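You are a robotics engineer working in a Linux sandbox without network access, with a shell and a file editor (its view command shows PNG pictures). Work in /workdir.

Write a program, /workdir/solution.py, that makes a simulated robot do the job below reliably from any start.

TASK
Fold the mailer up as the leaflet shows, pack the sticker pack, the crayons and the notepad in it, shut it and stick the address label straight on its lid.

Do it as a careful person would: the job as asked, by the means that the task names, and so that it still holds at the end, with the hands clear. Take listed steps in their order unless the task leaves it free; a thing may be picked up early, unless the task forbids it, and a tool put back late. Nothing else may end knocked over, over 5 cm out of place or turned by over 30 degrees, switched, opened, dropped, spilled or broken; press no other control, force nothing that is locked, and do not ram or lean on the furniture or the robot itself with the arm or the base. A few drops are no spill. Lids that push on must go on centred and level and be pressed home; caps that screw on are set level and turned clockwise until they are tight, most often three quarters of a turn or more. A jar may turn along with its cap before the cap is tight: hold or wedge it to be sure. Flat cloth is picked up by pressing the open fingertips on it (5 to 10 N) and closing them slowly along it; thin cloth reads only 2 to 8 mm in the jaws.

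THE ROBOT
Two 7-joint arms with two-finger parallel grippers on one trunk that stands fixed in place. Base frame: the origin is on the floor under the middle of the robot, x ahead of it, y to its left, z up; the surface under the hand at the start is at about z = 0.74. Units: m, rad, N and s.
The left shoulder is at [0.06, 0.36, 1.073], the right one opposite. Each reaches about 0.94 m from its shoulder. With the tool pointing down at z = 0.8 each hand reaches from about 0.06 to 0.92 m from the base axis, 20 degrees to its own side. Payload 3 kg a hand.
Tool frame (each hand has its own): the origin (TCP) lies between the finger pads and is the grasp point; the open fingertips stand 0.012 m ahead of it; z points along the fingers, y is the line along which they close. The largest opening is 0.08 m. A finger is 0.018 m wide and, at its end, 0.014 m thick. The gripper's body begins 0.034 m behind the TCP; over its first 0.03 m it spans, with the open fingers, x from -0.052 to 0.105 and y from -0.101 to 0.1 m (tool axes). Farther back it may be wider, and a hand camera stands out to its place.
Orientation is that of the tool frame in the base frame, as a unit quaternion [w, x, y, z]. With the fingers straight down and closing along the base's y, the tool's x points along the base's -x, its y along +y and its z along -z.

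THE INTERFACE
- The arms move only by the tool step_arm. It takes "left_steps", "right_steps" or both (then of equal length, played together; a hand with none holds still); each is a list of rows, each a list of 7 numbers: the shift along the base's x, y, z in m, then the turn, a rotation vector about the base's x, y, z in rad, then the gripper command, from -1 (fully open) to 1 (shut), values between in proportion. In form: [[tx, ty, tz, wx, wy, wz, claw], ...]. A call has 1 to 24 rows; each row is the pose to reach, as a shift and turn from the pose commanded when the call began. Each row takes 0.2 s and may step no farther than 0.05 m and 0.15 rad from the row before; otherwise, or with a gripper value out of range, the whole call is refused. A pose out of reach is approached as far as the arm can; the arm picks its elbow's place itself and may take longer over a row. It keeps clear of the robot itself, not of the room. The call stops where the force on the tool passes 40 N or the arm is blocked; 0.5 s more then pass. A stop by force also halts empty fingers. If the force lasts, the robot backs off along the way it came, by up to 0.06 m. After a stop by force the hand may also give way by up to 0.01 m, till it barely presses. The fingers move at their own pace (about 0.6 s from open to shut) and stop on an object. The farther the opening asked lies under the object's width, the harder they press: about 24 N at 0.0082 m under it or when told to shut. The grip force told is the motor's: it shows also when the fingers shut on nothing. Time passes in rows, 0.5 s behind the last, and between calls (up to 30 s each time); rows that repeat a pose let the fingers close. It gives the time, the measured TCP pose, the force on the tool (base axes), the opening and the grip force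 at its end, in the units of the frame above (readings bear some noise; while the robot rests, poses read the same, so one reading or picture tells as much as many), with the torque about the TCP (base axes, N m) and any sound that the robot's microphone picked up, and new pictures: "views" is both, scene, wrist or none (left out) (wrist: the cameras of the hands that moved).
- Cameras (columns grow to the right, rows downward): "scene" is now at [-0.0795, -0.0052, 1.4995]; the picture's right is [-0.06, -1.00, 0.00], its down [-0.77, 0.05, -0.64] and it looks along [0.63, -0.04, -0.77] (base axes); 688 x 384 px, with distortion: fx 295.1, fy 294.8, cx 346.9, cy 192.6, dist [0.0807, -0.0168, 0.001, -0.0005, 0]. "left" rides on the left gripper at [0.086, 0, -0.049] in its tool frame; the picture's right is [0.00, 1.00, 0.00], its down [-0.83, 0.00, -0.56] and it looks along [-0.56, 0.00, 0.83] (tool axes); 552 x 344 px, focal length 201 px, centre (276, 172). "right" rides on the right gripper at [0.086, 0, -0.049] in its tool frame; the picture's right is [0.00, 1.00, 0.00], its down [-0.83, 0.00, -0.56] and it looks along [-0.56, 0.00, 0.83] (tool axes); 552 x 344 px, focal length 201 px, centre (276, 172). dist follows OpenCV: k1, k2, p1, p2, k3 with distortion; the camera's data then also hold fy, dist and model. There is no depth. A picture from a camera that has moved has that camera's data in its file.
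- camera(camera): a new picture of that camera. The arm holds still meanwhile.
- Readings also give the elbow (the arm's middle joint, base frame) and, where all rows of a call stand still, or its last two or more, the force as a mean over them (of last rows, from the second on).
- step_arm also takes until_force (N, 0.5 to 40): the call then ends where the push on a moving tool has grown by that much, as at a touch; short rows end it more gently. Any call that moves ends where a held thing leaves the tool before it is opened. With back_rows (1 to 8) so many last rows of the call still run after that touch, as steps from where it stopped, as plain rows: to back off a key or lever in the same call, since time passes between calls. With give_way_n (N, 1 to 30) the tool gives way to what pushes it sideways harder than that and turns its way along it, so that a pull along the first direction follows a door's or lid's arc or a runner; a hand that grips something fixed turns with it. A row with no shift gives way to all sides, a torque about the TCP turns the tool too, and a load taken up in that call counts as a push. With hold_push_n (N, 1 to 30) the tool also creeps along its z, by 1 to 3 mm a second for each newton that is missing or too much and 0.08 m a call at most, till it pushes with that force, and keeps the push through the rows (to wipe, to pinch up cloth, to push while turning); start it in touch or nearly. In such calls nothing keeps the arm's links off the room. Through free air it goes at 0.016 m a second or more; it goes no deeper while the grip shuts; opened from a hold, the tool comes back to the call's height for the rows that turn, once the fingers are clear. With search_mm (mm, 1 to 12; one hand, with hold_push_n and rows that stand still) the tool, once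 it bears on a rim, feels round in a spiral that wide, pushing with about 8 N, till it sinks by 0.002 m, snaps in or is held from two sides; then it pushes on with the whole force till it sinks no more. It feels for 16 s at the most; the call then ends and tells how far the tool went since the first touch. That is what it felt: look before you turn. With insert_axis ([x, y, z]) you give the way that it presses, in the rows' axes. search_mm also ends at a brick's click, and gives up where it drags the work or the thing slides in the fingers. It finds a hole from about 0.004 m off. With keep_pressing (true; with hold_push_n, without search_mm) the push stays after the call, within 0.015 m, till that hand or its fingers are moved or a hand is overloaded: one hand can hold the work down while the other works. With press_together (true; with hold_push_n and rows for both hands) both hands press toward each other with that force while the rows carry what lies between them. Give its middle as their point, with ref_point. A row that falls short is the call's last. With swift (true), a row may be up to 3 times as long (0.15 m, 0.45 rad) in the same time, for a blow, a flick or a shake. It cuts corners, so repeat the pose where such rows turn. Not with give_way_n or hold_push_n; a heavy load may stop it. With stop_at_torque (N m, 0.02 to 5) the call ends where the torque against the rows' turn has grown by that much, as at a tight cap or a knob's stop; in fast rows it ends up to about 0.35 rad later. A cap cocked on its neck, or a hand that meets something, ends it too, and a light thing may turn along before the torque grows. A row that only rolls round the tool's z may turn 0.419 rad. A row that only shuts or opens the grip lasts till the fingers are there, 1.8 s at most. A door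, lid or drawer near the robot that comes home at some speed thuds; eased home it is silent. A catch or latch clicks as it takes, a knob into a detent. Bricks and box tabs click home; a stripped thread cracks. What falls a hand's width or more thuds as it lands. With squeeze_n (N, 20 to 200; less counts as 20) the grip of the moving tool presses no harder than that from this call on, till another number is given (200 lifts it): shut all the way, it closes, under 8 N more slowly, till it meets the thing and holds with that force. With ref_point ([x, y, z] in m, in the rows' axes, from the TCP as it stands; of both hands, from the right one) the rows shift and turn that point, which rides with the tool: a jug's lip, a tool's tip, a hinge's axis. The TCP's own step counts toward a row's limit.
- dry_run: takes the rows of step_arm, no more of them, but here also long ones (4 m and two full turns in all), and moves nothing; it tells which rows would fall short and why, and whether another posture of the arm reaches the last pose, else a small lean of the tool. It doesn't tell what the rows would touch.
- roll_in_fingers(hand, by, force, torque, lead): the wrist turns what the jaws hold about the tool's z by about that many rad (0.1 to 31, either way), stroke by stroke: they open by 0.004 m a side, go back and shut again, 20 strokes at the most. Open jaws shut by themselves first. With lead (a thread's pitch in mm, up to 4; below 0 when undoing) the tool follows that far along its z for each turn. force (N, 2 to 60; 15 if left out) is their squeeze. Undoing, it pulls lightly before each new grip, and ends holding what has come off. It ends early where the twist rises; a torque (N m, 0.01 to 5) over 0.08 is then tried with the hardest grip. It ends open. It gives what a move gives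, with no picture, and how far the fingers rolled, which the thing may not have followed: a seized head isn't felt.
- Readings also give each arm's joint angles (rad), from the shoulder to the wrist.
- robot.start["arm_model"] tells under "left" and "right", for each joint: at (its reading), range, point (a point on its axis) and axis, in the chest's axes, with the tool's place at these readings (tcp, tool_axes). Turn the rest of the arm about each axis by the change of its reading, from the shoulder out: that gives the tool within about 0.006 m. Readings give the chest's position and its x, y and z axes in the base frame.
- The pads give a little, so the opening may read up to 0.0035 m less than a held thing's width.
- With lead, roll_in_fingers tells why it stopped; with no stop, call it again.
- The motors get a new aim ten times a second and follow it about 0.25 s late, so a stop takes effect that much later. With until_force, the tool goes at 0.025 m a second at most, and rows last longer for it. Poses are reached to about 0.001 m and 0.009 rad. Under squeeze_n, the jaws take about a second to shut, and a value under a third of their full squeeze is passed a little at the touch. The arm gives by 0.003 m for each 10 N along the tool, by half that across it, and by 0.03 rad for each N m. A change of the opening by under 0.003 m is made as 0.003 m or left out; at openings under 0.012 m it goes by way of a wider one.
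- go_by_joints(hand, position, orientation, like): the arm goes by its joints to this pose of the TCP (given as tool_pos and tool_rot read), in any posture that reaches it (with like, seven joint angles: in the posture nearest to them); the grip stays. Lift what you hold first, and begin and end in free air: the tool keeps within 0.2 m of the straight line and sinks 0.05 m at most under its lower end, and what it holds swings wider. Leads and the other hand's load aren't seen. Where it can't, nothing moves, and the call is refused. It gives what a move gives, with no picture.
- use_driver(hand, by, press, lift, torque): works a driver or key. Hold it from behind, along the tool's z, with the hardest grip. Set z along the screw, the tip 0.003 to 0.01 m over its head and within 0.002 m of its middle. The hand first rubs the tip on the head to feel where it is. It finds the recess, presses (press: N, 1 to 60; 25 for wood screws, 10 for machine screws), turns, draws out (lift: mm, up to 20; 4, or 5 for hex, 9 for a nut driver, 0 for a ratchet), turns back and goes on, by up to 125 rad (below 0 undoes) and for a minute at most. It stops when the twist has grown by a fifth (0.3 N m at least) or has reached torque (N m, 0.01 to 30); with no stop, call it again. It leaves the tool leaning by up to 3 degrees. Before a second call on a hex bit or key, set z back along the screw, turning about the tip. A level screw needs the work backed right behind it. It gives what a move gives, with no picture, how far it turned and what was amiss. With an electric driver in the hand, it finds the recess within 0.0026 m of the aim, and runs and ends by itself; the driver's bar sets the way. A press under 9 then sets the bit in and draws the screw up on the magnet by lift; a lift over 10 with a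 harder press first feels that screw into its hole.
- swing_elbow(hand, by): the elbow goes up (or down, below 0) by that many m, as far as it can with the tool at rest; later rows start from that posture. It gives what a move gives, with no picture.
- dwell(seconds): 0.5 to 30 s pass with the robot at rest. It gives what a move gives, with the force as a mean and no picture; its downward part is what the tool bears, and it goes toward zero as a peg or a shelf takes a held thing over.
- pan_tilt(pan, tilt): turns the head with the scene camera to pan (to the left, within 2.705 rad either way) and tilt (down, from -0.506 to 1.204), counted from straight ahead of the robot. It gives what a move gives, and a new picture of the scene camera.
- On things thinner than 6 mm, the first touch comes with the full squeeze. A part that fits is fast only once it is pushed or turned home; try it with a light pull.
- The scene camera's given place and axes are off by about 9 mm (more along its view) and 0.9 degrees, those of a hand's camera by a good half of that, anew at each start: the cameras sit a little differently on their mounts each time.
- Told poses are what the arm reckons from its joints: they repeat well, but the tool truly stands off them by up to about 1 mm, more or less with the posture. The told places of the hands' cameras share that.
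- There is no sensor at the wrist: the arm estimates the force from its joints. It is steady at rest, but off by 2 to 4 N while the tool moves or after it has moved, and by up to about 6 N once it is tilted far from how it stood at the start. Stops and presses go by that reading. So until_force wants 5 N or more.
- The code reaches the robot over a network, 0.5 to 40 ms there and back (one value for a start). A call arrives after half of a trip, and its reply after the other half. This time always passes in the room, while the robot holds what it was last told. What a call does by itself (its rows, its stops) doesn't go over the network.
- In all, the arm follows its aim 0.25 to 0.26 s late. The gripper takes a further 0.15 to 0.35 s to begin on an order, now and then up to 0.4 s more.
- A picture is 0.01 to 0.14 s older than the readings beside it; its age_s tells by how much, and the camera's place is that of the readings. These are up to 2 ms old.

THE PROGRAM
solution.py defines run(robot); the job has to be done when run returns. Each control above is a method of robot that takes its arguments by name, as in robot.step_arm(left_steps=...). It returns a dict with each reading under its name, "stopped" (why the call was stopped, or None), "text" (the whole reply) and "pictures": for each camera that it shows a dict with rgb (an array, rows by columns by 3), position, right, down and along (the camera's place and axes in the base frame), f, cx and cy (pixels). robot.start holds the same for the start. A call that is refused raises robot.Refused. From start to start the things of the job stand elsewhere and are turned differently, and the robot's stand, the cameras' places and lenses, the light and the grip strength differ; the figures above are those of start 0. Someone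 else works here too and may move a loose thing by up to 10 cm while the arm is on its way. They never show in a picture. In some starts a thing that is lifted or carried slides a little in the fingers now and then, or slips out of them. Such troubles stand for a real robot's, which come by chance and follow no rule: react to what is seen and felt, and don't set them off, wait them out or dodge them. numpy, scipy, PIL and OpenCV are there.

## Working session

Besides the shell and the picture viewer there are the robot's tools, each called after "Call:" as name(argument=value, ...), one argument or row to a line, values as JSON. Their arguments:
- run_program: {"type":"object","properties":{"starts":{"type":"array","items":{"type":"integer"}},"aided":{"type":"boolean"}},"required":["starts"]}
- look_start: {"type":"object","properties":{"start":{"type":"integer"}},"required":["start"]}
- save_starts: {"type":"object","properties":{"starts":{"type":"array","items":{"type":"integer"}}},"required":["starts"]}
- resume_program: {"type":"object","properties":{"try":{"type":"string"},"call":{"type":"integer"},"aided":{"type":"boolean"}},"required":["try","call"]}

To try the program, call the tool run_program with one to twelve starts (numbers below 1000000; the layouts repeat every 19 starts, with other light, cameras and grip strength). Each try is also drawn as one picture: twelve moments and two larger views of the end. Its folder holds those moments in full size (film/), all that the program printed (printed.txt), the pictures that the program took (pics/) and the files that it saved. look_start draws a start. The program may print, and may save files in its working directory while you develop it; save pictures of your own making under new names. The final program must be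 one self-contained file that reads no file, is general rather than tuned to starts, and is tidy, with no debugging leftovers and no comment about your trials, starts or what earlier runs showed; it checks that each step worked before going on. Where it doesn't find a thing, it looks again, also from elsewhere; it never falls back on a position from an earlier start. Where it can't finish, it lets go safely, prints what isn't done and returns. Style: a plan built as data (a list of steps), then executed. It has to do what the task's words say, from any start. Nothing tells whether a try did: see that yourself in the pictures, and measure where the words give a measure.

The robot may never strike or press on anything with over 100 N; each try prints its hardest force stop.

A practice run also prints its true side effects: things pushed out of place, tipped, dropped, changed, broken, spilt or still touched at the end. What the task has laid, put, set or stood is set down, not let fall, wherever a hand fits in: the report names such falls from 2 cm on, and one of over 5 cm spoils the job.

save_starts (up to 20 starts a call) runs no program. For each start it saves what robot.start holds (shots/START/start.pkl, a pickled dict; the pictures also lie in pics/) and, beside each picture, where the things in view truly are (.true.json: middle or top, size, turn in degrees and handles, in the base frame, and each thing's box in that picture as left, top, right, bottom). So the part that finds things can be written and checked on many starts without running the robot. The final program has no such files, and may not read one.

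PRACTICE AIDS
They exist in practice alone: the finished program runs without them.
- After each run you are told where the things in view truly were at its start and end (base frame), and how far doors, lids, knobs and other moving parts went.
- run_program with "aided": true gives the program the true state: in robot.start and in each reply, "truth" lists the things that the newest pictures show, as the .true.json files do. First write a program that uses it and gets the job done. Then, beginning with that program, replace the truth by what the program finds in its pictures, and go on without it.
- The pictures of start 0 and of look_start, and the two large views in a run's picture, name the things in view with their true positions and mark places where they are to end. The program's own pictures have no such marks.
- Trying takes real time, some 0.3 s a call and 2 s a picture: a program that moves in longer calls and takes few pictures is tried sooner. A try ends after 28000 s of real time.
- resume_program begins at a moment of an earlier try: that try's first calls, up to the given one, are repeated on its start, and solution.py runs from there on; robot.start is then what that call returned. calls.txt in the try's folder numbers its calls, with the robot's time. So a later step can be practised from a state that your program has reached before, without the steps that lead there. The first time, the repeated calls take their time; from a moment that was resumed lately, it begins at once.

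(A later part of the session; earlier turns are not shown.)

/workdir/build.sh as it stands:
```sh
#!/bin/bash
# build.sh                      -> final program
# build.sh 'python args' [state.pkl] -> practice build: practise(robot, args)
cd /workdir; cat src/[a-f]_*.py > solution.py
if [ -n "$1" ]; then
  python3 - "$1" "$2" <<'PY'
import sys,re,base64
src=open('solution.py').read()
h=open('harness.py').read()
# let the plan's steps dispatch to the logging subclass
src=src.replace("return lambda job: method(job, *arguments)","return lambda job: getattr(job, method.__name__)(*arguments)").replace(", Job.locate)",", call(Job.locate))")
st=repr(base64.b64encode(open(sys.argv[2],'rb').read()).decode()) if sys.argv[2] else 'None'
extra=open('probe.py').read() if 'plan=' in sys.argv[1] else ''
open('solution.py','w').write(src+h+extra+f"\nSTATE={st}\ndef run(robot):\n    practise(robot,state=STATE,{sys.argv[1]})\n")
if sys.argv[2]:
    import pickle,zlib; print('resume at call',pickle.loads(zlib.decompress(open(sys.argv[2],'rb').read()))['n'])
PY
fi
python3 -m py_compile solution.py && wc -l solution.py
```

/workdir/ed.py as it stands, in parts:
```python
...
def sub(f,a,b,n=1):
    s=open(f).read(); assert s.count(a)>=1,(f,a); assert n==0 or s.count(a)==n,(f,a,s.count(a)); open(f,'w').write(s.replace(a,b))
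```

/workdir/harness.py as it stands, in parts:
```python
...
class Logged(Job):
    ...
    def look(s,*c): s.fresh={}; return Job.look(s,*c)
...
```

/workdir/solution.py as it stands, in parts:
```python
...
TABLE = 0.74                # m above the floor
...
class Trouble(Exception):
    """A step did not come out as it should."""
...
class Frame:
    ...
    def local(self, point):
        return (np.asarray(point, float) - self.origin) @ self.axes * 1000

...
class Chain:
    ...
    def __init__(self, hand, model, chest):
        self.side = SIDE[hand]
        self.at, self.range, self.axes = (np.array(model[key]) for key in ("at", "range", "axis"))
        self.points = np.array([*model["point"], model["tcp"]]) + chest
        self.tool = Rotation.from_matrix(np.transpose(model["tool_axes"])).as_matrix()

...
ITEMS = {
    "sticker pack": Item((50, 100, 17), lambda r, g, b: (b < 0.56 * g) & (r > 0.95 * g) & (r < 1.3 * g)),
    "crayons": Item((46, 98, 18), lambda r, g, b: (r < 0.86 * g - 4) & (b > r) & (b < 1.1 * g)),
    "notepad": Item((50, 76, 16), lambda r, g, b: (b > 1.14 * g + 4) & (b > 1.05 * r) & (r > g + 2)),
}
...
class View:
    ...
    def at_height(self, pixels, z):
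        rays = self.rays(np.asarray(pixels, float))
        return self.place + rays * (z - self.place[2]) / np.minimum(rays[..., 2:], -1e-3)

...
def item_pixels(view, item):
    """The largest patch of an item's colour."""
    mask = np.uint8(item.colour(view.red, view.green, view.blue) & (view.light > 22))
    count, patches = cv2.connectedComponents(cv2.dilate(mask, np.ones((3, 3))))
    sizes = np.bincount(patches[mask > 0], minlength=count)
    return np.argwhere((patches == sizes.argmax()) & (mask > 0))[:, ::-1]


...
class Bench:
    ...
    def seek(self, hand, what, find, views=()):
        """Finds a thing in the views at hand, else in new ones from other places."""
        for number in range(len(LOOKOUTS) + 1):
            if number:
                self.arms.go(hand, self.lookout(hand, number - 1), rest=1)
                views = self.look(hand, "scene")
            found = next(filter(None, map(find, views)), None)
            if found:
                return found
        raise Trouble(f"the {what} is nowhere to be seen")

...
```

```bash
cd /workdir && sed -n 271,510p src/e_job.py; cat src/f_plan.py
```

```text
        arms.go("left", self.item_grip(top, (0, 0, 25), width + 14))
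        arms.go("left", self.item_grip(top, (0, 0, -8), width + 14), pace=10)
        if abs(arms.grip("left", width - 10) - width) > 5:
            raise Trouble(f"the {name} is not between the fingers")
        self.loads["left"] = name, arms.aim["left"]
        arms.go("left", raised(arms.aim["left"], 30), pace=15)

    def pack(self, name, x, floor):
        """Lays an item into the box at that X, on what is `floor` mm high there."""
        arms, (width, _, height) = self.arms, ITEMS[name].size
        if "left" not in self.loads:
            self.pick_item(name)
        def at(*point, gap=width - 10):
            return self.item_grip(self.mailer, point, gap)
        self.approach({"left": [at(-260, -50, 45), at(-165, -50, 45)]})
        arms.go("left", at(-160, -50, 82), at(x, -30, 82), at(x, -4, 78))
        arms.go("left", at(x, 0, 62), at(x, 2, floor + height - 7.5), pace=8)
        if abs(arms.opening("left") - width) > 5:
            raise Trouble(f"the {name} has slipped out of the fingers")
        arms.grip("left", width + 8)
        del self.loads["left"]
        arms.go("left", at(x, -5, 70, gap=width + 8), at(x, -45, 110, gap=width + 8))

    def require_packed(self, name):
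        for view in self.look("left"):
            pixels = item_pixels(view, ITEMS[name])
            if len(pixels) < 100 or (np.abs(self.mailer.local(view.at_height(pixels.mean(0), TABLE + 0.025))[:2]) > (75, 45)).any():
                raise Trouble(f"the {name} is not seen in the box")
        self.arms.go("left", self.item_grip(self.mailer, (-260, -50, 120), WIDEST))
        self.locate()

    # -- shutting

    def make_room_to_shut(self):
        if self.clearance(self.place(), SHUT_ROOM) < 12 or any(self.cramp(self.place(), hand) > 20 for hand in HANDS):
            self.take_hold("left", lean=0)
            self.carry(self.way_to_work(SHUT_ROOM, "right", BOX))
            self.let_go()

    def on_panel(self, name, point, bends):
        """Where a point of the flat blank lies in the formed box with these further bends."""
        axes, shift = fold({"back wall": 90, **bends})[name]
        return axes @ np.array(point, float) + shift

    def flap_grip(self, hand, lid, flap=0.0, gap=0.0):
        """The pose of a hand that pinches the tuck flap, with the lid and the flap bent so far."""
        at = self.on_panel("tuck flap", (40, 258, CARD / 2), {"lid": lid, "tuck flap": flap})
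        return self.mailer.of(hand).pose(at, attitude(OUTWARD, lid + flap, BEHIND), gap)

    def hold_lid(self, hand):
        """Pinches the tuck flap and leans on it: the box is too light to stay where it is by itself."""
        arms, astride = self.arms, self.flap_grip(hand, self.bends["lid"], self.bends.get("tuck flap", 0), 50)
        self.approach({hand: [raised(arms.aim[hand], 70), drawn_back(astride, 50)]})
        arms.go(hand, astride, pace=20)
        if not 1.0 < arms.grip(hand, 0) < 8.0:
            raise Trouble("the tuck flap is not between the fingers")
        arms.go(hand, raised(arms.aim[hand], -2.5))

    def wing_pusher(self, hand, angle, slack=0.0):
        """The pose of an open hand whose inner finger is behind a lid wing, bent by `angle`."""
        axes = attitude(BEHIND, 30, np.interp(angle, [0, 100], [-10, -38]))
        at = self.on_panel("right lid wing", (125, 192, -slack), {"lid": self.bends["lid"], "right lid wing": angle})
        return self.mailer.of(hand).pose(at, axes, WIDEST, (leading_corner(axes, heading(-angle - 90))[0], WIDEST / 2 + 14, FINGERTIP))

    def fold_wing(self, hand):
        arms, helper, pusher = self.arms, OTHER[hand], partial(self.wing_pusher, hand)
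        self.hold_lid(helper)
        behind = pusher(min(self.bends.get(hand + " lid wing", 0), 60), 14)
        arms.go(hand, self.aside(hand, behind, 60, 40), self.aside(hand, behind, 30), behind)
        self.expect({hand + " lid wing": 89})
        arms.go(hand, *map(pusher, span(0, 171, 12)), pace=10, rest=3)
        clear = pusher(76, 12)
        arms.go(hand, *[pusher(angle, 3) for angle in span(171, 85, 15)], clear, self.aside(hand, clear, 60, 30), pace=20)
        arms.go(helper, raised(arms.aim[helper], 2.5))
        arms.grip(helper, 40)
        arms.go(helper, raised(arms.aim[helper], 45), raised(self.parked(helper), 70))

    def flap_cage(self, flap, lid=-14.0):
        """The pose of the open left hand with the tuck flap's edge in the corner between its palm and its front finger."""
        at = self.on_panel("tuck flap", (45, 283, CARD / 2), {"lid": lid, "tuck flap": flap})
        return self.mailer.of("left").pose(at, attitude(OUTWARD, np.interp(flap, [12, 100, 125], [-14, 8, 23]), BEHIND), 66, (0, 31, PALM))

    def crease_flap(self):
        """Starts the tuck flap's bend in a pinch and then pushes it end on: a push across it would only shut the lid."""
        arms, lid, flap = self.arms, self.bends["lid"], self.bends.get("tuck flap", 0)
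        if flap < 20:
            self.hold_lid("left")
            self.expect({"lid": 0, "tuck flap": 20})
            arms.go("left", *[self.flap_grip("left", lid - share * (lid + 14), 38 * share) for share in span(0, 1, 0.2)], pace=8)
            arms.grip("left", 66)
            flap = 12
        else:
            around = opened(self.flap_cage(flap, lid + 4), WIDEST)
            arms.go("left", raised(arms.aim["left"], 90), raised(around, 80), raised(around, 10))
        self.expect({"lid": 0, "tuck flap": 58})
        arms.go("left", raised(self.flap_cage(flap), 8), pace=10)
        arms.go("left", *map(self.flap_cage, span(flap, 120, 12)), pace=5, rest=2)
        arms.go("left", *map(self.flap_cage, span(120, 60, 15)), pace=15)

    def lid_clamp(self, lid, radius, tilt, gap):
        """The pose of the left hand, tilted against the lid, whose rear fingertip lies on it `radius` mm from its hinge."""
        at = self.on_panel("lid", (45, 117.1 + radius, 0), {"lid": lid})
        return self.mailer.of("left").pose(at, attitude(OUTWARD, lid - tilt, BEHIND), gap, (0, -gap / 2, FINGERTIP))

    def clamp_lid(self, lid):
        """Closes the left hand in on the lid and the tuck flap. Only its tip may meet the flap, whose edge would stick on a pad."""
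        arms, clamp = self.arms, partial(self.lid_clamp, lid)
        arms.go("left", clamp(86, 56, WIDEST), pace=10, rest=1)
        for station in (78, 64, WIDEST), (66, 62, WIDEST), (62, 59, 78), (58, 56, 76), (58, 51, 68), (58, 46, 61), (58, 46, 55):
            arms.go("left", clamp(*station), pace=3, swing=0.05, rest=1)
        if arms.grip_force("left") > 9:
            arms.grip("left", WIDEST)
            raise Trouble("the tuck flap is jammed between the fingers")

    def tuck_flap_in(self):
        """One finger lowers the lid while the other keeps the tuck flap bent. The right hand holds the box down meanwhile."""
        arms, clamp, lid = self.arms, self.lid_clamp, self.bends["lid"]
        holder = self.mailer.pose((87, -67, LID_TOP), attitude(INWARD, 55, OUTWARD), point=(-9, 0, FINGERTIP))
        beside, near = self.aside("right", holder, 70, 60), self.aside("right", holder, 10, 14)
        self.approach({"right": [beside]})
        arms.go("right", near)
        self.press("right", holder, 18)
        if lid < 25:
            lid = 8
            self.crease_flap()
        else:
            lid = min(lid + 4, 56)
            arms.go("left", raised(arms.aim["left"], 60), drawn_back(clamp(lid, 86, 56, WIDEST), 70))
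        self.clamp_lid(lid)
        self.expect(SHUT)
        arms.go("left", *[clamp(angle, 58, 46, 55) for angle in span(lid, 56, 8)], pace=8, swing=0.07)
        arms.go("left", clamp(65, 56, 51, 55), clamp(72, 55, 60, 55), pace=3, swing=0.05, rest=1)
        arms.go("right", near, beside, pace=20)
        arms.go("left", clamp(76, 54, 68, 62), pace=3, swing=0.05, rest=1)

    def shut_lid(self):
        arms, clamp = self.arms, partial(self.lid_clamp, gap=WIDEST)
        if self.bends["lid"] < 70:
            self.tuck_flap_in()
        else:
            self.approach({"left": [drawn_back(clamp(76, 54, 68), 70)]})
        arms.go("left", clamp(76, 54, 68), pace=15, rest=2)
        arms.go("left", clamp(84, 56, 74), clamp(94, 56, 84), pace=3, rest=5)
        arms.go("left", drawn_back(arms.aim["left"], 70), pace=15)

    # -- the label

    @staticmethod
    def label_grip(frame, at, gap=0.0):
        """The pose of the right hand with its pads sloping down toward the label's far end and their foremost corner at `at`."""
        axes = turn(turn((1, 0, 0), -40) @ UP, 50) @ attitude(INWARD, 50, BEHIND)
        return frame.pose(at, axes, gap, (-9, 0, FINGERTIP))

    def peel_label(self):
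        arms = self.arms
        arms.go("right", self.label.pose((0, -20, 130), attitude(BEHIND), 40), rest=2)
        self.seek_label(self.look("right"))
        grip = partial(self.label_grip, self.label)
        arms.go("right", self.label.pose((40, -70, 150), attitude(BEHIND), 40))
        arms.take_posture("right", LABEL_POSTURE, grip((0, -70, 90)))
        arms.go("right", grip((0, -70, 3), 40))
        arms.go("right", grip((0, -28, 3), 40), pace=8)
        arms.go("right", grip((0, -28, 3)), rest=4)
        self.loads["right"] = "label", arms.aim["right"]
        arms.go("right", *[grip((0, y, z)) for y, z in ((-24, 15), (-18, 35), (-5, 60), (-5, 100))], pace=4)

    def sight_label(self, plane, lookouts, start=-np.inf):
        """Finds the label in that plane over the lid with the left hand's camera."""
        for pose in lookouts:
            self.arms.go("left", pose, rest=2)
            found = find_label(self.look("left")[0], plane, 75, 45, start)
            if found:
                return found
        return None

    def straightened(self, pose, plane):
        """The right hand's pose, changed so that the label that it holds comes to lie as the frame `plane`."""
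        lookouts = [self.mailer.of("left").pose((x, y, 200), attitude(INWARD, 34, OUTWARD), WIDEST) for x, y in ((85, 65), (100, 85))]
        found = self.sight_label(plane, lookouts, -10)
        if not found and not self.attempt:
            raise Trouble("the label is not seen in the fingers")
        x, y, angle = found or (0, 0, 0)
        slip = np.array([x, y, 0]) - np.clip([x, y, 0], -7, 7)      # less than that may be the camera's error
        rotation = turn(plane.axes[:, 2], -angle)
        return Pose(plane.origin + rotation @ (pose.place - plane.world(slip)), rotation @ pose.axes, pose.gap)

    def stick_label(self):
        """Lays the label on the lid from its far end on and holds it down while the fingers leave it."""
        arms = self.arms
        if "right" not in self.loads or self.label_on_feeder(*self.look("right")):
            self.peel_label()
        def corner(slope):
            return np.array([LABEL_ASIDE, 44, LID_TOP]) - 71 * turn((1, 0, 0), -slope)[:, 1]
        def laying(slope, gap=0.0):
            way = corner(slope) - shown + gap / 2 * turn((1, 0, 0), -40) @ UP
            return opened(shifted(held, self.mailer.axes @ way), gap)
        shown = corner(LABEL_DROOP) + 20 * UP
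        held = self.label_grip(self.mailer, shown)
        self.approach({"right": [self.aside("right", held, 90, 50)]}, pace=25)
        arms.go("right", held, pace=20)
        plane = Frame(self.mailer.world(shown + 32 * turn((1, 0, 0), -LABEL_DROOP)[:, 1]), self.mailer.yaw)
        held = self.straightened(held, plane.sloped(LABEL_DROOP))
        holder = self.mailer.of("left").pose((17 - LABEL_ASIDE, 26, LID_TOP), attitude(OUTWARD, 27, OUTWARD), point=(9, 0, FINGERTIP))
        arms.go("left", self.aside("left", arms.aim["left"], 70), self.aside("left", holder, 90, 90))
        arms.go("right", held, *map(laying, span(LABEL_DROOP, 12, 7)), pace=3)
        arms.go("left", raised(holder, 30))
        self.press("left", holder, 12)
        arms.go("right", laying(12, 7), laying(12, 14), rest=3)
        del self.loads["right"]
        away = shifted(arms.aim["right"], self.mailer.axes @ (10, -40, 0))
        arms.go("right", away, pace=4)
        arms.move({"right": [self.aside("right", away, 120, 120)], "left": [raised(holder, 40)]})
        self.retire({"right": self.parked("right")})

    def smooth_label(self):
        """Dabs the whole label down, from its middle to its ends; a stroke would drag the light box along."""
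        for gap in (0, 28, 56):
            for x in (0, -20, 20):
                dab = self.mailer.of("left").pose((x - LABEL_ASIDE, 0, LID_TOP - gap / 40), attitude(OUTWARD), gap)
                self.arms.go("left", raised(dab, 14), rest=1)
                self.press("left", dab, 12)
                self.arms.go("left", raised(dab, 14))
        self.arms.go("left", raised(dab, 90))

    def require_label(self, askew):
        """Makes sure that the label lies on the shut lid, turned by no more than `askew` degrees."""
        lid = Frame(self.mailer.world((LABEL_ASIDE, 0, LID_TOP)), self.mailer.yaw)
        found = self.sight_label(lid, [lid.of("left").pose((x, 0, 130), attitude(OUTWARD), WIDEST) for x in (10, 50, 90)])
        self.require({"tuck flap": 80, "lid": 84})
        if not found:
            raise Trouble("the label is not seen on the lid")
        if abs(wrap(lid.yaw + found[2] - self.mailer.yaw)) > askew:
            raise Trouble("the label is not straight")

    # -- troubles

    def back_off(self):
        """Takes the hands clear of everything, with whatever they still carry, and looks at the mailer afresh."""
        arms = self.arms
        self.forget_lost_items()
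        for hand in self.free_hands():
            if arms.tip(hand)[2] < TABLE + 0.23:
                if hand not in self.loads and arms.aim[hand].gap < 30:
                    arms.grip(hand, 30, may_stop=True)
                arms.go(hand, drawn_back(arms.aim[hand], 90), pace=20, may_stop=True)
        if self.holder:
            self.let_go()
        self.park()
        if self.room:
            self.locate(*self.unsure)

    def put_down(self):
        """Sets what the hands carry back where they took it."""
        for hand, (_, pose) in self.loads.items():
            self.arms.go(hand, raised(pose, 80), raised(pose, 1), pace=20, may_stop=True)
            self.arms.grip(hand, pose.gap + 24)
            self.arms.go(hand, drawn_back(self.arms.aim[hand], 80))


# ---------------------------------------------------------------- the plan

Step = namedtuple("Step", "what action check")
TRIES = 3


def call(method, *arguments):
    return lambda job: method(job, *arguments)


PLAN = [
    Step("find the things on the table", Job.survey, None),
    Step("lift the lid off the table", Job.start_back_wall, call(Job.require, {"back wall": 14})),
    Step("fold up the front wall", Job.raise_front_wall, call(Job.require, {"front wall": 66})),
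    Step("fold up the back wall", Job.raise_back_wall, call(Job.require, {"back wall": 74})),
    *[Step(f"fold in the {hand} ears", call(Job.fold_ears, hand), call(Job.require, {hand + " back ear": 66, hand + " front ear": 66}))
      for hand in ("right", "left")],
    *[Step(f"roll the {hand} side over the ears", call(Job.fold_side, hand), call(Job.require, {hand + " outer wall": 78}))
      for hand in ("left", "right")],
    Step("stand the box clear of the tray", Job.make_room_to_pack, Job.locate),
    *[Step(f"pack the {name}", call(Job.pack, name, x, floor), call(Job.require_packed, name))
      for name, x, floor in (("sticker pack", 40, CARD), ("crayons", -40, CARD), ("notepad", 40, CARD + 17))],
    Step("stand the box clear for shutting", Job.make_room_to_shut, Job.locate),
    *[Step(f"fold in the {hand} wing", call(Job.fold_wing, hand), call(Job.require, {hand + " lid wing": 70})) for hand in HANDS],
    Step("shut the lid", Job.shut_lid, call(Job.require, {"tuck flap": 80, "lid": 84})),
    Step("stick the label on the lid", Job.stick_label, call(Job.require_label, 45)),
    Step("press the label down", Job.smooth_label, call(Job.require_label, 6)),
]


def execute(job, plan):
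    """Runs the steps in order, each with its check, and gives those that are left undone."""
    for number, step in enumerate(plan):
        for job.attempt in range(TRIES):
            try:
                if job.attempt:
                    job.back_off()
                step.action(job)
                if step.check:
                    step.check(job)
                break
            except (Trouble, job.robot.Refused) as trouble:
                print(f"{step.what}: {trouble}")
        else:
            return plan[number:]
    return []


def run(robot):
    job = Job(robot)
    undone = execute(job, PLAN)
    for ending in (job.back_off, job.put_down) if undone else ():
        try:
            ending()
        except (Trouble, robot.Refused) as trouble:
            print(f"letting go: {trouble}")
    print("Not done: " + "; ".join(step.what for step in undone) if undone else "The mailer is packed, shut and labelled.")
```

```bash
cd /workdir && cp -r src src_079 && cat ed.py && python3 - <<'EOF'
exec(open('ed.py').read())
sub(A,'''self.at, self.range, self.axes = (np.array(model[key]) for key in ("at", "range", "axis"))''','''self.at, self.axes = np.array(model["at"]), np.array(model["axis"])''')
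sub(D,'''f"the {what} is nowhere to be seen"''','''f"no sign of the {what}"''')
sub(E,'''f"the {name} is not between the fingers"''','''f"the fingers did not close on the {name}"''')
sub(E,'''f"the {name} has slipped out of the fingers"''','''f"the fingers have lost the {name}"''')
sub(E,'''        for view in self.look("left"):
            pixels = item_pixels(view, ITEMS[name])
            if len(pixels) < 100 or (np.abs(self.mailer.local(view.at_height(pixels.mean(0), TABLE + 0.025))[:2]) > (75, 45)).any():
                raise Trouble(f"the {name} is not seen in the box")
''','''        view = self.look("left")[0]
        pixels = item_pixels(view, ITEMS[name])
        if len(pixels) < 100 or (np.abs(self.mailer.local(view.at_height(pixels.mean(0), TABLE + 0.025))[:2]) > (75, 45)).any():
            raise Trouble(f"no sign of the {name} in the box")
''')
EOF
./build.sh && python3 - <<'EOF'
import ast,re,collections
src=open('/workdir/solution.py').read()
t=ast.parse(src)
names=set()
for n in ast.walk(t):
    if isinstance(n,(ast.FunctionDef,ast.ClassDef)): names.add(n.name)
    if isinstance(n,ast.Name) and isinstance(n.ctx,ast.Store): names.add(n.id)
    if isinstance(n,ast.Attribute) and isinstance(n.ctx,ast.Store): names.add(n.attr)
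    if isinstance(n,ast.arg): names.add(n.arg)
    if isinstance(n,ast.alias): names.add(n.asname or n.name)
for n in sorted(names):
    c=len(re.findall(r'\b'+re.escape(n)+r'\b',src))
    if c<2: print('unused',n)
print(max(len(l) for l in src.splitlines()))
print([w for w in ('truth','open(','pickle','start ','trial','try ') if w in src])
EOF
grep -n '\.range' harness.py probe.py tmp/*.py | head; grep -n '#' solution.py | cut -c1-170
```

```text
A,B,C,D,E,F=('src/'+n for n in('a_core.py','b_model.py','c_eyes.py','d_bench.py','e_job.py','f_plan.py'))
def sub(f,a,b,n=1):
    s=open(f).read(); assert s.count(a)>=1,(f,a); assert n==0 or s.count(a)==n,(f,a,s.count(a)); open(f,'w').write(s.replace(a,b))
1598 solution.py
unused run
149
['start ']
16:TABLE = 0.74                # m above the floor
17:FINGERTIP = 12.0            # mm ahead of the TCP
18:PALM = -34.0                # mm ahead of the TCP
19:WIDEST = 80.0               # mm between the open pads
20:GIVE = 0.3                  # mm that an arm yields for each newton
21:TOUCH = 1.7                 # mm a row at which fingers come down on something hard
22:TWIST_FROM = {"left": -250.0, "right": -110.0}   # where each wrist's full turn begins, degrees
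23:ELBOW_ROOM = {"left": 0.44, "right": 0.5}        # m that an elbow may stand out to its side
24:ELBOW_SWING = 15.0          # degrees that an elbow may swing in toward the other arm
33:# ---------------------------------------------------------------- geometry
135:# ---------------------------------------------------------------- arms
214:            sprang = lost and self.aim[lost[2]].gap     # card that springs away from half-open fingers passes for a lost load
216:                self._call(self._rows(resting, TOUCH, swing))     # a stop also takes the other hand's push away
283:# ---------------------------------------------------------------- the blank
286:SPRUNG, LATCHED = (56, 48, 62), (90, 84, 96)     # a rolled side's three bends without and with its tabs in
378:# ---------------------------------------------------------------- seeing
380:WOOD = np.array([200.0, 177.0, 128.0])      # the table top in white light
389:MOUNT_SPREAD = np.array([5.0, 5.0, 10.0, 0.5, 0.5, 0.5])     # mm and degrees that a camera may sit off
414:        self.magenta = 0.68 * self.red + 0.32 * self.blue - self.green      # zero on wood and on all greys
486:        keep &= view.sample(view.pink + view.wood, pixels - 3 * normals) > 0.5        # else something hides it
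572:        if view.camera in HANDS:        # what is neither card nor table low in the picture may be the hand's own fingers
629:        return miss - np.clip(np.median(miss), -1, 2)       # blur thins or thickens a patch all round
665:    OVERHANG = 7.0      # mm of a thing's rim under which some view still sees bare table
683:# ---------------------------------------------------------------- looking about and moving the mailer
685:INWARD, AHEAD, OUTWARD, BEHIND = 180.0, 90.0, 0.0, 270.0     # bearings in a hand's own frame
689:LOOKOUTS = ((0.40, 0.34), (0.52, 0.42), (0.42, 0.47), (0.60, 0.33))     # x and sideways distance, m
692:OVERHANG = 29.0             # mm of the front wall that stick out over the table's edge
693:GOOD_FIT = 0.62             # share of the mailer's outline that has to match the views
696:# The room that a step needs round the mailer, as (X from, X to, Y from, Y to, what it passes above), in mm.
697:# X runs out to the side of the hand that does the step.
711:        self.mailer = Frame((0.5, 0.0, TABLE), -90)     # the frame of the mailer's base
712:        self.bends = {}                                 # degrees that each crease is bent
713:        self.unsure = set()                             # creases that were bent since the last check
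716:        self.holder, self.lean = None, 0.0              # the hand that pinches the front wall
717:        self.loads = {}                                 # for each hand, what it carries and the pose where it took that
720:    # -- looking
810:        self.edge = find_table_edge(views[:-2], self.mailer.origin[1])     # the last two views graze the edge
864:    # -- choosing where the mailer is to stand
908:        drawback[SIDE[hand] * (places[:, 2] + 90) < -11] = np.inf       # that hand would have to lean on its shoulder
924:    # -- sliding the flat blank
956:            axes = attitude(OUTWARD, 15, 40 - SIDE[hand] * wrap(frame.yaw + 90))        # never leaning toward the shoulder
964:    # -- holding the mailer by its front wall
1015:# ---------------------------------------------------------------- the job
1017:SET_TIME = 25.0             # s that a crease is held over-bent, so that it stays folded
1019:LID_TOP = 59.5              # mm above the table
1020:LABEL_DROOP = 46.0          # degrees that the label slopes down from the fingers
1021:LABEL_ASIDE = 17.0          # mm that the leaflet shows the label right of the lid's middle
1043:    # -- the back wall
1089:        lean = 24 * (helper == "right")     # upright so near its shoulder, that wrist would be in the lid's way
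1102:    # -- the front wall
1123:        arms.go("left", pusher(140), pace=TOUCH, may_stop=True)     # here the ears meet the side flaps
1129:    # -- the ears
1142:        hinge = (94.8, np.interp(angle, [60, 130], [60, 65]), np.interp(angle, [12, 40], [32, 28]))      # the back wall gives way
1172:    # -- the sides
1232:        else:       # a side that has sprung back hangs over the ears, so its outer wall has to stand up first
1256:    # -- packing
1314:    # -- shutting
1428:    # -- the label
1465:        slip = np.array([x, y, 0]) - np.clip([x, y, 0], -7, 7)      # less than that may be the camera's error
1517:    # -- troubles
1542:# ---------------------------------------------------------------- the plan
```

```bash
cd /workdir && grep -n -B8 -A8 'TROUBLE' runs/079_start109/log.txt | cut -c1-220; grep -n -B8 -A8 'TROUBLE' runs/079_start86/log.txt | cut -c1-220; for d in runs/079*; do echo $d; grep 'stic\[' $d/log.txt | tail -1 | cut -c1-330; done
```

```text
33-  #334 t=488 at 0.473,-0.018,0 [0.96] BW:87 L:11 || M[-1,0,1 y-0.1 t0] LIWn=95 LWT=84 stic[39,1,11 y-90 t0]
34-== 10 pack the crayons (call 334, t=488)
35-  crayons err 1,2,-9 y-1
36-  crayons err 1,2,-9 y-0
37-  #361 t=516 at 0.472,-0.016,-0 [0.95] BW:88 L:10 || M[-1,1,1 y0.0 t0] cray[-39,1,12 y-90 t0] stic[39,1,11 y-90 t0]
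38-== 11 pack the notepad (call 361, t=516)
39-  notepad err 1,2,-8 y0
40-  notepad err 2,2,-8 y0
41:  TROUBLE the notepad is not between the fingers
42-  #377 t=530 at 0.473,-0.016,-0 [0.96] BW:88 L:10 || M[-1,0,1 y0.0 t0] cray[-39,1,12 y-90 t0] stic[39,1,11 y-90 t0]
43-== 11 pack the notepad (call 377, t=530, AGAIN)
44-  notepad err 1,2,-8 y0
45-  notepad err 1,2,-8 y0
46-  #406 t=558 at 0.472,-0.019,0 [0.96] BW:88 L:9 || M[-1,1,1 y-0.3 t0] cray[-40,0,12 y-89 t0] note[40,-1,28 y-90 t0] stic[38,1,11 y-90 t0]
47-== 12 stand the box clear for shutting (call 406, t=558)
48-  #420 t=569 at 0.453,-0.018,0 [0.95] BW:87 L:12 || M[0,1,1 y-0.5 t0] cray[-39,0,12 y-90 t0] L=7 note[41,-0,28 y-90 t0] stic[39,1,11 y-90 t0]
49-  #429 t=578 at 0.453,-0.019,0 [0.95] BW:87 L:11 || M[-1,1,1 y-0.3 t0] cray[-39,0,12 y-90 t0] note[41,-0,28 y-90 t0] stic[39,1,11 y-90 t0]
29-  #299 t=448 at 0.478,-0.070,-1 [0.94] BW:86 L:13 || M[2,1,1 y-0.3 t0] bw~89 LIWn=98 LOW=90 LWT=82 RBE=90 RFE=90 RIWn=90 ROW=90 RWT=89
30-== 9 pack the sticker pack (call 299, t=448)
31-  sticker pack err -1,1,-9 y0
32-  sticker pack err 2,-2,-9 y1
33-  #324 t=472 at 0.477,-0.074,-1 [0.92] BW:86 L:13 || M[2,2,1 y-0.2 t0] LIWn=98 LWT=82 stic[40,-1,11 y-89 t0]
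34-== 10 pack the crayons (call 324, t=472)
35-  crayons err 1,1,-9 y-0
36-  crayons err 2,-2,-9 y1
37:  TROUBLE the crayons is not between the fingers
38-  #343 t=488 at 0.477,-0.074,-1 [0.93] BW:86 L:13 || M[2,2,1 y-0.3 t0] LIWn=98 LWT=82 stic[40,-1,11 y-89 t0]
39-== 10 pack the crayons (call 343, t=488, AGAIN)
40-  crayons err -0,-0,-9 y-1
41-  crayons err -2,1,-9 y0
42-  #369 t=512 at 0.477,-0.070,-1 [0.93] BW:86 L:13 || M[3,1,1 y-0.0 t0] cray[-41,-1,12 y-89 t0] LIWn=97 LWT=82 stic[40,-0,11 y-89 t0]
43-== 11 pack the notepad (call 369, t=512)
44-  notepad err 1,-1,-8 y1
45-  notepad err 1,-1,-8 y0
runs/079_start100
  #531 t=720 at 0.465,-0.056,2 [0.89] TF:91 L:88 BW:89 || M[1,0,1 y-0.1 t0] bw~92 cray[-40,-1,12 y-89 t0] LLW=89 L=91 RLW=89 note[40,1,28 y-90 t0] stic[39,2,11 y-89 t0]
runs/079_start102
  #538 t=751 at 0.471,-0.007,2 [0.9] TF:91 L:88 BW:89 || M[2,-1,1 y0.4 t0] bw~91 cray[-41,2,12 y89 t0] LIWn=94 LLW=89 LWT=85 L=91 RLW=89 note[39,2,28 y-90 t0] stic[40,4,11 y89 t0]
runs/079_start109
  #532 t=712 at 0.452,-0.020,2 [0.93] TF:86 L:87 BW:90 || M[-2,-0,1 y0.4 t0] bw~91 cray[-39,1,12 y-90 t0] LLW=89 LWT=86 L=91 RLW=89 note[41,-0,28 y89 t0] stic[39,1,11 y89 t0]
runs/079_start111
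  #483 t=656 at 0.475,-0.094,2 [0.96] TF:92 L:87 BW:90 || M[-0,-0,1 y0.3 t0] bw~91 cray[-40,1,12 y-90 t0] LLW=89 L=91 RLW=89 note[40,1,28 y-90 t0] stic[40,1,11 y-90 t0]
runs/079_start77
  #492 t=645 at 0.509,-0.021,1 [0.97] TF:91 L:87 BW:90 || M[-1,2,1 y0.4 t0] bw~91 cray[-40,-1,12 y-90 t0] LLW=89 L=91 RLW=89 note[40,-3,28 y89 t0] stic[40,-3,11 y-90 t0]
runs/079_start82
  #489 t=663 at 0.472,-0.041,1 [0.95] TF:92 L:87 BW:90 || M[-2,0,1 y0.5 t0] bw~91 cray[-40,3,12 y-90 t0] LLW=92 L=91 RLW=89 note[41,1,28 y-90 t0] stic[38,0,11 y-90 t0]
runs/079_start85
  #493 t=667 at 0.468,-0.012,0 [0.97] TF:92 L:87 BW:90 || M[0,1,1 y0.7 t0] bw~91 cray[-41,-2,12 y-90 t0] LLW=89 L=91 RLW=89 note[39,-4,28 y89 t0] stic[40,-3,11 y-90 t0]
runs/079_start86
  #501 t=668 at 0.473,-0.071,1 [0.93] TF:91 L:88 BW:89 || M[2,1,1 y0.1 t0] bw~91 cray[-41,-1,12 y-89 t0] LIWn=97 LLW=89 LWT=82 L=91 RLW=89 note[39,-1,28 y-89 t0] stic[40,0,11 y-89 t0]
runs/079_start87
  #484 t=651 at 0.470,-0.046,-3 [0.96] TF:92 L:87 BW:90 || M[-1,0,1 y0.1 t0] bw~91 cray[-40,-0,12 y-90 t0] LLW=89 L=91 RLW=89 note[41,1,28 y-90 t0] stic[39,0,11 y-90 t0]
runs/079_start89
  #514 t=690 at 0.462,-0.011,0 [0.96] TF:92 L:87 BW:90 || M[-2,1,1 y-0.2 t0] bw~91 cray[-41,2,12 y-90 t0] LLW=89 L=91 RLW=89 note[40,3,28 y-90 t0] stic[38,2,11 y-90 t0]
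runs/079_start94
  #498 t=675 at 0.464,-0.038,-3 [0.96] TF:91 L:88 BW:90 || M[-0,-0,1 y-0.3 t0] bw~91 cray[-39,4,12 y-90 t0] LIWn=95 LLW=89 LWT=84 L=91 RLW=89 note[40,4,28 y-90 t0] stic[40,4,11 y-90 t0]
runs/079_start97
  #487 t=666 at 0.472,-0.000,2 [0.97] TF:92 L:86 BW:90 || M[-0,2,1 y-0.5 t0] bw~91 cray[-42,2,12 y-89 t0] LLW=89 L=91 RLW=89 note[38,2,28 y-89 t0] stic[39,3,11 y-90 t0]
```

```bash
cd /workdir && ls runs/079_start109 | head -40; grep -n 'note\[' runs/079_start109/full.txt | cut -c1-260 | head -12; grep -n 'cray\[' runs/079_start86/full.txt | cut -c1-260 | head -8; sed -n '368,380p' runs/079_start109/calls.txt | cut -c1-200
```

```text
calls.txt
film
film.png
full.txt
log.txt
pics
printed.txt
solution.py
state01.pkl
state01c.pkl
state02.pkl
state02c.pkl
state03.pkl
state03c.pkl
state04.pkl
state04c.pkl
state05.pkl
state05c.pkl
state06.pkl
state06c.pkl
state07.pkl
state07c.pkl
state08.pkl
state08c.pkl
state09.pkl
state09c.pkl
state10.pkl
state10c.pkl
state11.pkl
state11c.pkl
state12.pkl
state12c.pkl
state13.pkl
state13c.pkl
state14.pkl
state14c.pkl
state15.pkl
state15c.pkl
state16.pkl
state16c.pkl
634:  #406 t=558 at 0.472,-0.019,0 [0.96] BW:88 L:9 || M[-1,1,1 y-0.3 t0] cray[-40,0,12 y-89 t0] note[40,-1,28 y-90 t0] stic[38,1,11 y-90 t0]
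654:  #420 t=569 at 0.453,-0.018,0 [0.95] BW:87 L:12 || M[0,1,1 y-0.5 t0] cray[-39,0,12 y-90 t0] L=7 note[41,-0,28 y-90 t0] stic[39,1,11 y-90 t0]
667:  #429 t=578 at 0.453,-0.019,0 [0.95] BW:87 L:11 || M[-1,1,1 y-0.3 t0] cray[-39,0,12 y-90 t0] note[41,-0,28 y-90 t0] stic[39,1,11 y-90 t0]
703:  #452 t=609 at 0.453,-0.018,1 [0.94] LLW:102 BW:87 L:16 || M[-0,1,1 y-0.5 t0] cray[-39,0,12 y-89 t0] LLW=89 note[40,-0,28 y-90 t0] stic[39,1,11 y-90 t0]
743:  #477 t=640 at 0.454,-0.019,1 [0.96] RLW:94 BW:88 L:14 || M[-1,0,1 y0.2 t0] cray[-39,2,12 y-90 t0] LLW=89 RLW=89 note[41,0,28 y-90 t0] stic[39,1,11 y-90 t0]
835:  #532 t=712 at 0.452,-0.020,2 [0.93] TF:86 L:87 BW:90 || M[-2,-0,1 y0.4 t0] bw~91 cray[-39,1,12 y-90 t0] LLW=89 LWT=86 L=91 RLW=89 note[41,-0,28 y89 t0] stic[39,1,11 y89 t0]
576:  #369 t=512 at 0.477,-0.070,-1 [0.93] BW:86 L:13 || M[3,1,1 y-0.0 t0] cray[-41,-1,12 y-89 t0] LIWn=97 LWT=82 stic[40,-0,11 y-89 t0]
610:  #394 t=536 at 0.477,-0.071,-1 [0.93] BW:86 L:13 || M[2,1,1 y-0.1 t0] cray[-41,-1,12 y-89 t0] LIWn=97 LWT=82 note[39,-1,28 y-89 t0] stic[40,-0,11 y-89 t0]
614:  #398 t=537 at 0.477,-0.071,-1 [0.93] BW:86 L:13 || M[2,1,1 y-0.2 t0] cray[-41,-1,12 y-89 t0] LIWn=97 LWT=82 note[39,-1,28 y-89 t0] stic[40,-0,11 y-89 t0]
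648:  #420 t=565 at 0.476,-0.071,-1 [0.92] LLW:106 BW:88 L:14 || M[2,2,1 y-0.2 t0] cray[-41,-2,12 y-89 t0] LIWn=97 LLW=89 LWT=82 note[39,-1,28 y-89 t0] stic[40,-1,11 y-89 t0]
688:  #445 t=595 at 0.477,-0.071,-1 [0.91] RLW:90 BW:89 L:13 || M[2,1,1 y-0.3 t0] cray[-41,-2,12 y-89 t0] LIWn=97 LLW=89 LWT=82 RLW=89 note[39,-1,28 y-89 t0] stic[40,-0,11 y-89 t0]
782:  #501 t=668 at 0.473,-0.071,1 [0.93] TF:91 L:88 BW:89 || M[2,1,1 y0.1 t0] bw~91 cray[-41,-1,12 y-89 t0] LIWn=97 LLW=89 LWT=82 L=91 RLW=89 note[39,-1,28 y-89 t0] stic[40,0,11 y-89 t0]
368 521.6 s step_arm
369 523.1 s step_arm
370 524.6 s step_arm
371 527.0 s go_by_joints
372 528.0 s go_by_joints
373 529.1 s step_arm
374 530.0 s step_arm
375 530.0 s camera
376 530.1 s camera
377 530.1 s camera
378 530.2 s camera
379 530.2 s camera
380 531.6 s step_arm
```

Call:
run_program(
  starts=[114,115,116,117,118,119,120,121,122,123,124,125],
)

```text
start 114: the program ran to its end; ended at 777 s after 587 calls; force stops 0; side effects: none; picture: runs/080_start114/film.png
truly, at the start (base frame, m): mailer middle [0.471, -0.109, 0.741], turned -103.0 degrees; sticker pack middle [0.639, 0.254, 0.752], turned -17.0 degrees; mailer inside top [0.475, -0.11, 0.743], turned -103.0 degrees; crayons middle [0.662, 0.329, 0.753], turned -15.0 degrees; notepad middle [0.616, 0.176, 0.752], turned -18.0 degrees; address label middle [0.531, -0.439, 0.815], turned -89.0 degrees; mailer right lid wing middle [0.616, -0.255, 0.741], turned to 0.0 degrees (shut 90.0, open 0.0); label feeder middle [0.572, -0.438, 0.777], turned -89.0 degrees; mailer left inner wall middle [0.516, 0.078, 0.741], turned to 0.0 degrees (shut 90.0, open 0.0); mailer right back ear middle [0.527, -0.247, 0.741], turned to 0.0 degrees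 (shut 90.0, open 0.0); mailer left wall top middle [0.508, 0.047, 0.741], turned to 0.0 degrees (shut 90.0, open 0.0); mailer lid middle [0.64, -0.149, 0.741], turned to -0.0 degrees (shut 90.0, open 0.0); order tray middle [0.64, 0.255, 0.745], turned -17.0 degrees; mailer left outer wall middle [0.501, 0.015, 0.741], turned to -0.0 degrees (shut 90.0, open 0.0); mailer tuck flap middle [0.721, -0.169, 0.741], turned to -0.0 degrees (shut 90.0, open 0.0); mailer left front ear middle [0.415, 0.029, 0.741], turned to -0.0 degrees (shut 90.0, open 0.0)
truly, at the end (base frame, m): address label middle [0.471, -0.029, 0.799], turned -88.0 degrees; label feeder middle [0.574, -0.438, 0.777], turned -89.0 degrees; mailer right wall top middle [0.471, -0.107, 0.8], turned to 88.5 degrees (shut 90.0, open 0.0); mailer left wall top middle [0.466, 0.083, 0.8], turned to 81.9 degrees (shut 90.0, open 0.0); mailer right outer wall middle [0.472, -0.111, 0.771], turned to 89.5 degrees (shut 90.0, open 0.0); mailer left outer wall middle [0.466, 0.086, 0.771], turned to 89.6 degrees (shut 90.0, open 0.0); mailer right inner wall middle [0.471, -0.103, 0.771], turned to 90.7 degrees (shut 90.0, open 0.0); mailer left inner wall middle [0.467, 0.079, 0.772], turned to 97.3 degrees (shut 90.0, open 0.0); order tray middle [0.64, 0.255, 0.745], turned -17.0 degrees; mailer lid middle [0.47, -0.012, 0.797], turned to 91.5 degrees (shut 90.0, open 0.0); mailer front wall middle [0.41, -0.014, 0.77], turned to 89.4 degrees (shut 90.0, open 0.0)
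truly, parts that move: mailer right lid wing turns from 90 (shut) to 0 (open) degrees: 0 at the start, -8.9 to 169.7 on the way, 91.4 at the end; mailer left inner wall turns from 90 (shut) to 0 (open) degrees: 0 at the start, 0 to 109.8 on the way, 97.3 at the end; mailer right back ear turns from 90 (shut) to 0 (open) degrees: 0 at the start, -1.1 to 157.6 on the way, 89.5 at the end; mailer left wall top turns from 90 (shut) to 0 (open) degrees: 0 at the start, -0.4 to 85 on the way, 81.9 at the end; mailer lid turns from 90 (shut) to 0 (open) degrees: -0 at the start, -8.2 to 91.5 on the way, 91.5 at the end; mailer left outer wall turns from 90 (shut) to 0 (open) degrees: -0 at the start, -0.1 to 90.4 on the way, 89.6 at the end; mailer tuck flap turns from 90 (shut) to 0 (open) degrees: -0 at the start, -0.2 to 118.3 on the way, 88.1 at the end; mailer left front ear turns from 90 (shut) to 0 (open) degrees: -0 at the start, -0.3 to 148.1 on the way, 89.5 at the end
The mailer is packed, shut and labelled.

start 115: the program ran to its end; ended at 781 s after 594 calls; force stops 0; side effects: none; picture: runs/080_start115/film.png
truly, at the start (base frame, m): mailer middle [0.597, -0.021, 0.741], turned -78.0 degrees; sticker pack middle [0.699, 0.448, 0.752], turned 62.0 degrees; mailer inside top [0.601, -0.02, 0.743], turned -78.0 degrees; crayons middle [0.629, 0.486, 0.753], turned 63.0 degrees; notepad middle [0.77, 0.41, 0.752], turned 60.0 degrees; address label middle [0.704, -0.296, 0.815], turned -95.0 degrees; mailer right front ear middle [0.538, -0.158, 0.741], turned to -0.0 degrees (shut 90.0, open 0.0); mailer right outer wall middle [0.624, -0.146, 0.741], turned to -0.0 degrees (shut 90.0, open 0.0); mailer right wall top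 middle [0.631, -0.177, 0.741], turned to 0.0 degrees (shut 90.0, open 0.0); mailer right inner wall middle [0.638, -0.208, 0.741], turned to 0.0 degrees (shut 90.0, open 0.0); mailer front wall middle [0.512, -0.04, 0.741], turned to 0.0 degrees (shut 90.0, open 0.0); mailer right back ear middle [0.708, -0.121, 0.741], turned to 0.0 degrees (shut 90.0, open 0.0); mailer back wall middle [0.684, -0.002, 0.741], turned to -0.0 degrees (shut 90.0, open 0.0); label feeder middle [0.745, -0.3, 0.777], turned -95.0 degrees; mailer left front ear middle [0.487, 0.079, 0.741], turned to -0.0 degrees (shut 90.0, open 0.0); mailer right lid wing middle [0.792, -0.09, 0.741], turned to 0.0 degrees (shut 90.0, open 0.0)
truly, at the end (base frame, m): address label middle [0.527, -0.03, 0.799], turned -88.0 degrees; mailer left wall top middle [0.522, 0.085, 0.8], turned to 85.8 degrees (shut 90.0, open 0.0); mailer right wall top middle [0.528, -0.106, 0.8], turned to 85.2 degrees (shut 90.0, open 0.0); mailer left outer wall middle [0.522, 0.088, 0.771], turned to 89.5 degrees (shut 90.0, open 0.0); mailer right outer wall middle [0.528, -0.109, 0.771], turned to 89.5 degrees (shut 90.0, open 0.0); mailer left inner wall middle [0.522, 0.081, 0.771], turned to 93.5 degrees (shut 90.0, open 0.0); mailer right inner wall middle [0.527, -0.102, 0.772], turned to 94.0 degrees (shut 90.0, open 0.0); label feeder middle [0.747, -0.3, 0.777], turned -95.0 degrees; order tray middle [0.698, 0.449, 0.745], turned 62.0 degrees; mailer lid middle [0.526, -0.011, 0.797], turned to 91.5 degrees (shut 90.0, open 0.0); mailer front wall middle [0.466, -0.012, 0.77], turned to 89.4 degrees (shut 90.0, open 0.0)
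truly, parts that move: mailer right front ear turns from 90 (shut) to 0 (open) degrees: -0 at the start, -0.1 to 150.4 on the way, 89.5 at the end; mailer right outer wall turns from 90 (shut) to 0 (open) degrees: -0 at the start, -0 to 90.4 on the way, 89.5 at the end; mailer right wall top turns from 90 (shut) to 0 (open) degrees: 0 at the start, -0.4 to 99.1 on the way, 85.2 at the end; mailer right inner wall turns from 90 (shut) to 0 (open) degrees: 0 at the start, -0.1 to 111.7 on the way, 94 at the end; mailer front wall turns from 90 (shut) to 0 (open) degrees: 0 at the start, -3.9 to 128 on the way, 89.4 at the end; mailer right back ear turns from 90 (shut) to 0 (open) degrees: 0 at the start, -10.3 to 157.3 on the way, 89.5 at the end; mailer back wall turns from 90 (shut) to 0 (open) degrees: -0 at the start, -0.8 to 140.9 on the way, 90.8 at the end; mailer left front ear turns from 90 (shut) to 0 (open) degrees: -0 at the start, -0 to 152.2 on the way, 89.5 at the end
The mailer is packed, shut and labelled.

start 116: the program ran to its end; ended at 772 s after 582 calls; force stops 0; side effects: none; picture: runs/080_start116/film.png
truly, at the start (base frame, m): mailer middle [0.464, 0.003, 0.741], turned -77.0 degrees; sticker pack middle [0.5, 0.374, 0.752], turned 149.0 degrees; mailer inside top [0.467, 0.004, 0.743], turned -77.0 degrees; crayons middle [0.459, 0.306, 0.753], turned 151.0 degrees; notepad middle [0.541, 0.443, 0.752], turned 147.0 degrees; address label middle [0.512, -0.332, 0.815], turned -104.0 degrees; order tray middle [0.499, 0.373, 0.745], turned 149.0 degrees; mailer right outer wall middle [0.492, -0.121, 0.741], turned to -0.0 degrees (shut 90.0, open 0.0); mailer right wall top middle [0.5, -0.152, 0.741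], turned to 0.0 degrees (shut 90.0, open 0.0); mailer right front ear middle [0.406, -0.134, 0.741], turned to -0.0 degrees (shut 90.0, open 0.0); mailer right back ear middle [0.575, -0.095, 0.741], turned to 0.0 degrees (shut 90.0, open 0.0); mailer right inner wall middle [0.507, -0.183, 0.741], turned to 0.0 degrees (shut 90.0, open 0.0); mailer left inner wall middle [0.42, 0.19, 0.741], turned to 0.0 degrees (shut 90.0, open 0.0); mailer front wall middle [0.378, -0.016, 0.741], turned to 0.0 degrees (shut 90.0, open 0.0); mailer back wall middle [0.549, 0.023, 0.741], turned to -0.0 degrees (shut 90.0, open 0.0); mailer left wall top middle [0.427, 0.159, 0.741], turned to 0.0 degrees (shut 90.0, open 0.0)
truly, at the end (base frame, m): address label middle [0.472, -0.026, 0.799], turned -88.0 degrees; label feeder middle [0.553, -0.342, 0.777], turned -104.0 degrees; order tray middle [0.5, 0.384, 0.745], turned 150.0 degrees; mailer left wall top middle [0.466, 0.088, 0.8], turned to 87.8 degrees (shut 90.0, open 0.0); mailer right wall top middle [0.473, -0.103, 0.8], turned to 88.0 degrees (shut 90.0, open 0.0); mailer left outer wall middle [0.466, 0.091, 0.771], turned to 89.5 degrees (shut 90.0, open 0.0); mailer right outer wall middle [0.474, -0.106, 0.771], turned to 89.5 degrees (shut 90.0, open 0.0); mailer left inner wall middle [0.467, 0.084, 0.771], turned to 91.5 degrees (shut 90.0, open 0.0); mailer right inner wall middle [0.473, -0.099, 0.771], turned to 91.3 degrees (shut 90.0, open 0.0); mailer lid middle [0.471, -0.007, 0.797], turned to 91.5 degrees (shut 90.0, open 0.0); mailer front wall middle [0.411, -0.01, 0.77], turned to 89.4 degrees (shut 90.0, open 0.0)
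truly, parts that move: mailer right outer wall turns from 90 (shut) to 0 (open) degrees: -0 at the start, -0.1 to 90.4 on the way, 89.5 at the end; mailer right wall top turns from 90 (shut) to 0 (open) degrees: 0 at the start, -0.5 to 99.3 on the way, 88 at the end; mailer right front ear turns from 90 (shut) to 0 (open) degrees: -0 at the start, -0.1 to 150 on the way, 89.5 at the end; mailer right back ear turns from 90 (shut) to 0 (open) degrees: 0 at the start, -12 to 156.7 on the way, 89.5 at the end; mailer right inner wall turns from 90 (shut) to 0 (open) degrees: 0 at the start, 0 to 107.1 on the way, 91.3 at the end; mailer left inner wall turns from 90 (shut) to 0 (open) degrees: 0 at the start, -0.1 to 110.3 on the way, 91.5 at the end; mailer front wall turns from 90 (shut) to 0 (open) degrees: 0 at the start, -3.4 to 134 on the way, 89.4 at the end; mailer back wall turns from 90 (shut) to 0 (open) degrees: -0 at the start, -0.4 to 114.8 on the way, 90.8 at the end
The mailer is packed, shut and labelled.

start 117: the program ran to its end; ended at 836 s after 639 calls; force stops 1, the hardest at 40 N; side effects: none; picture: runs/080_start117/film.png
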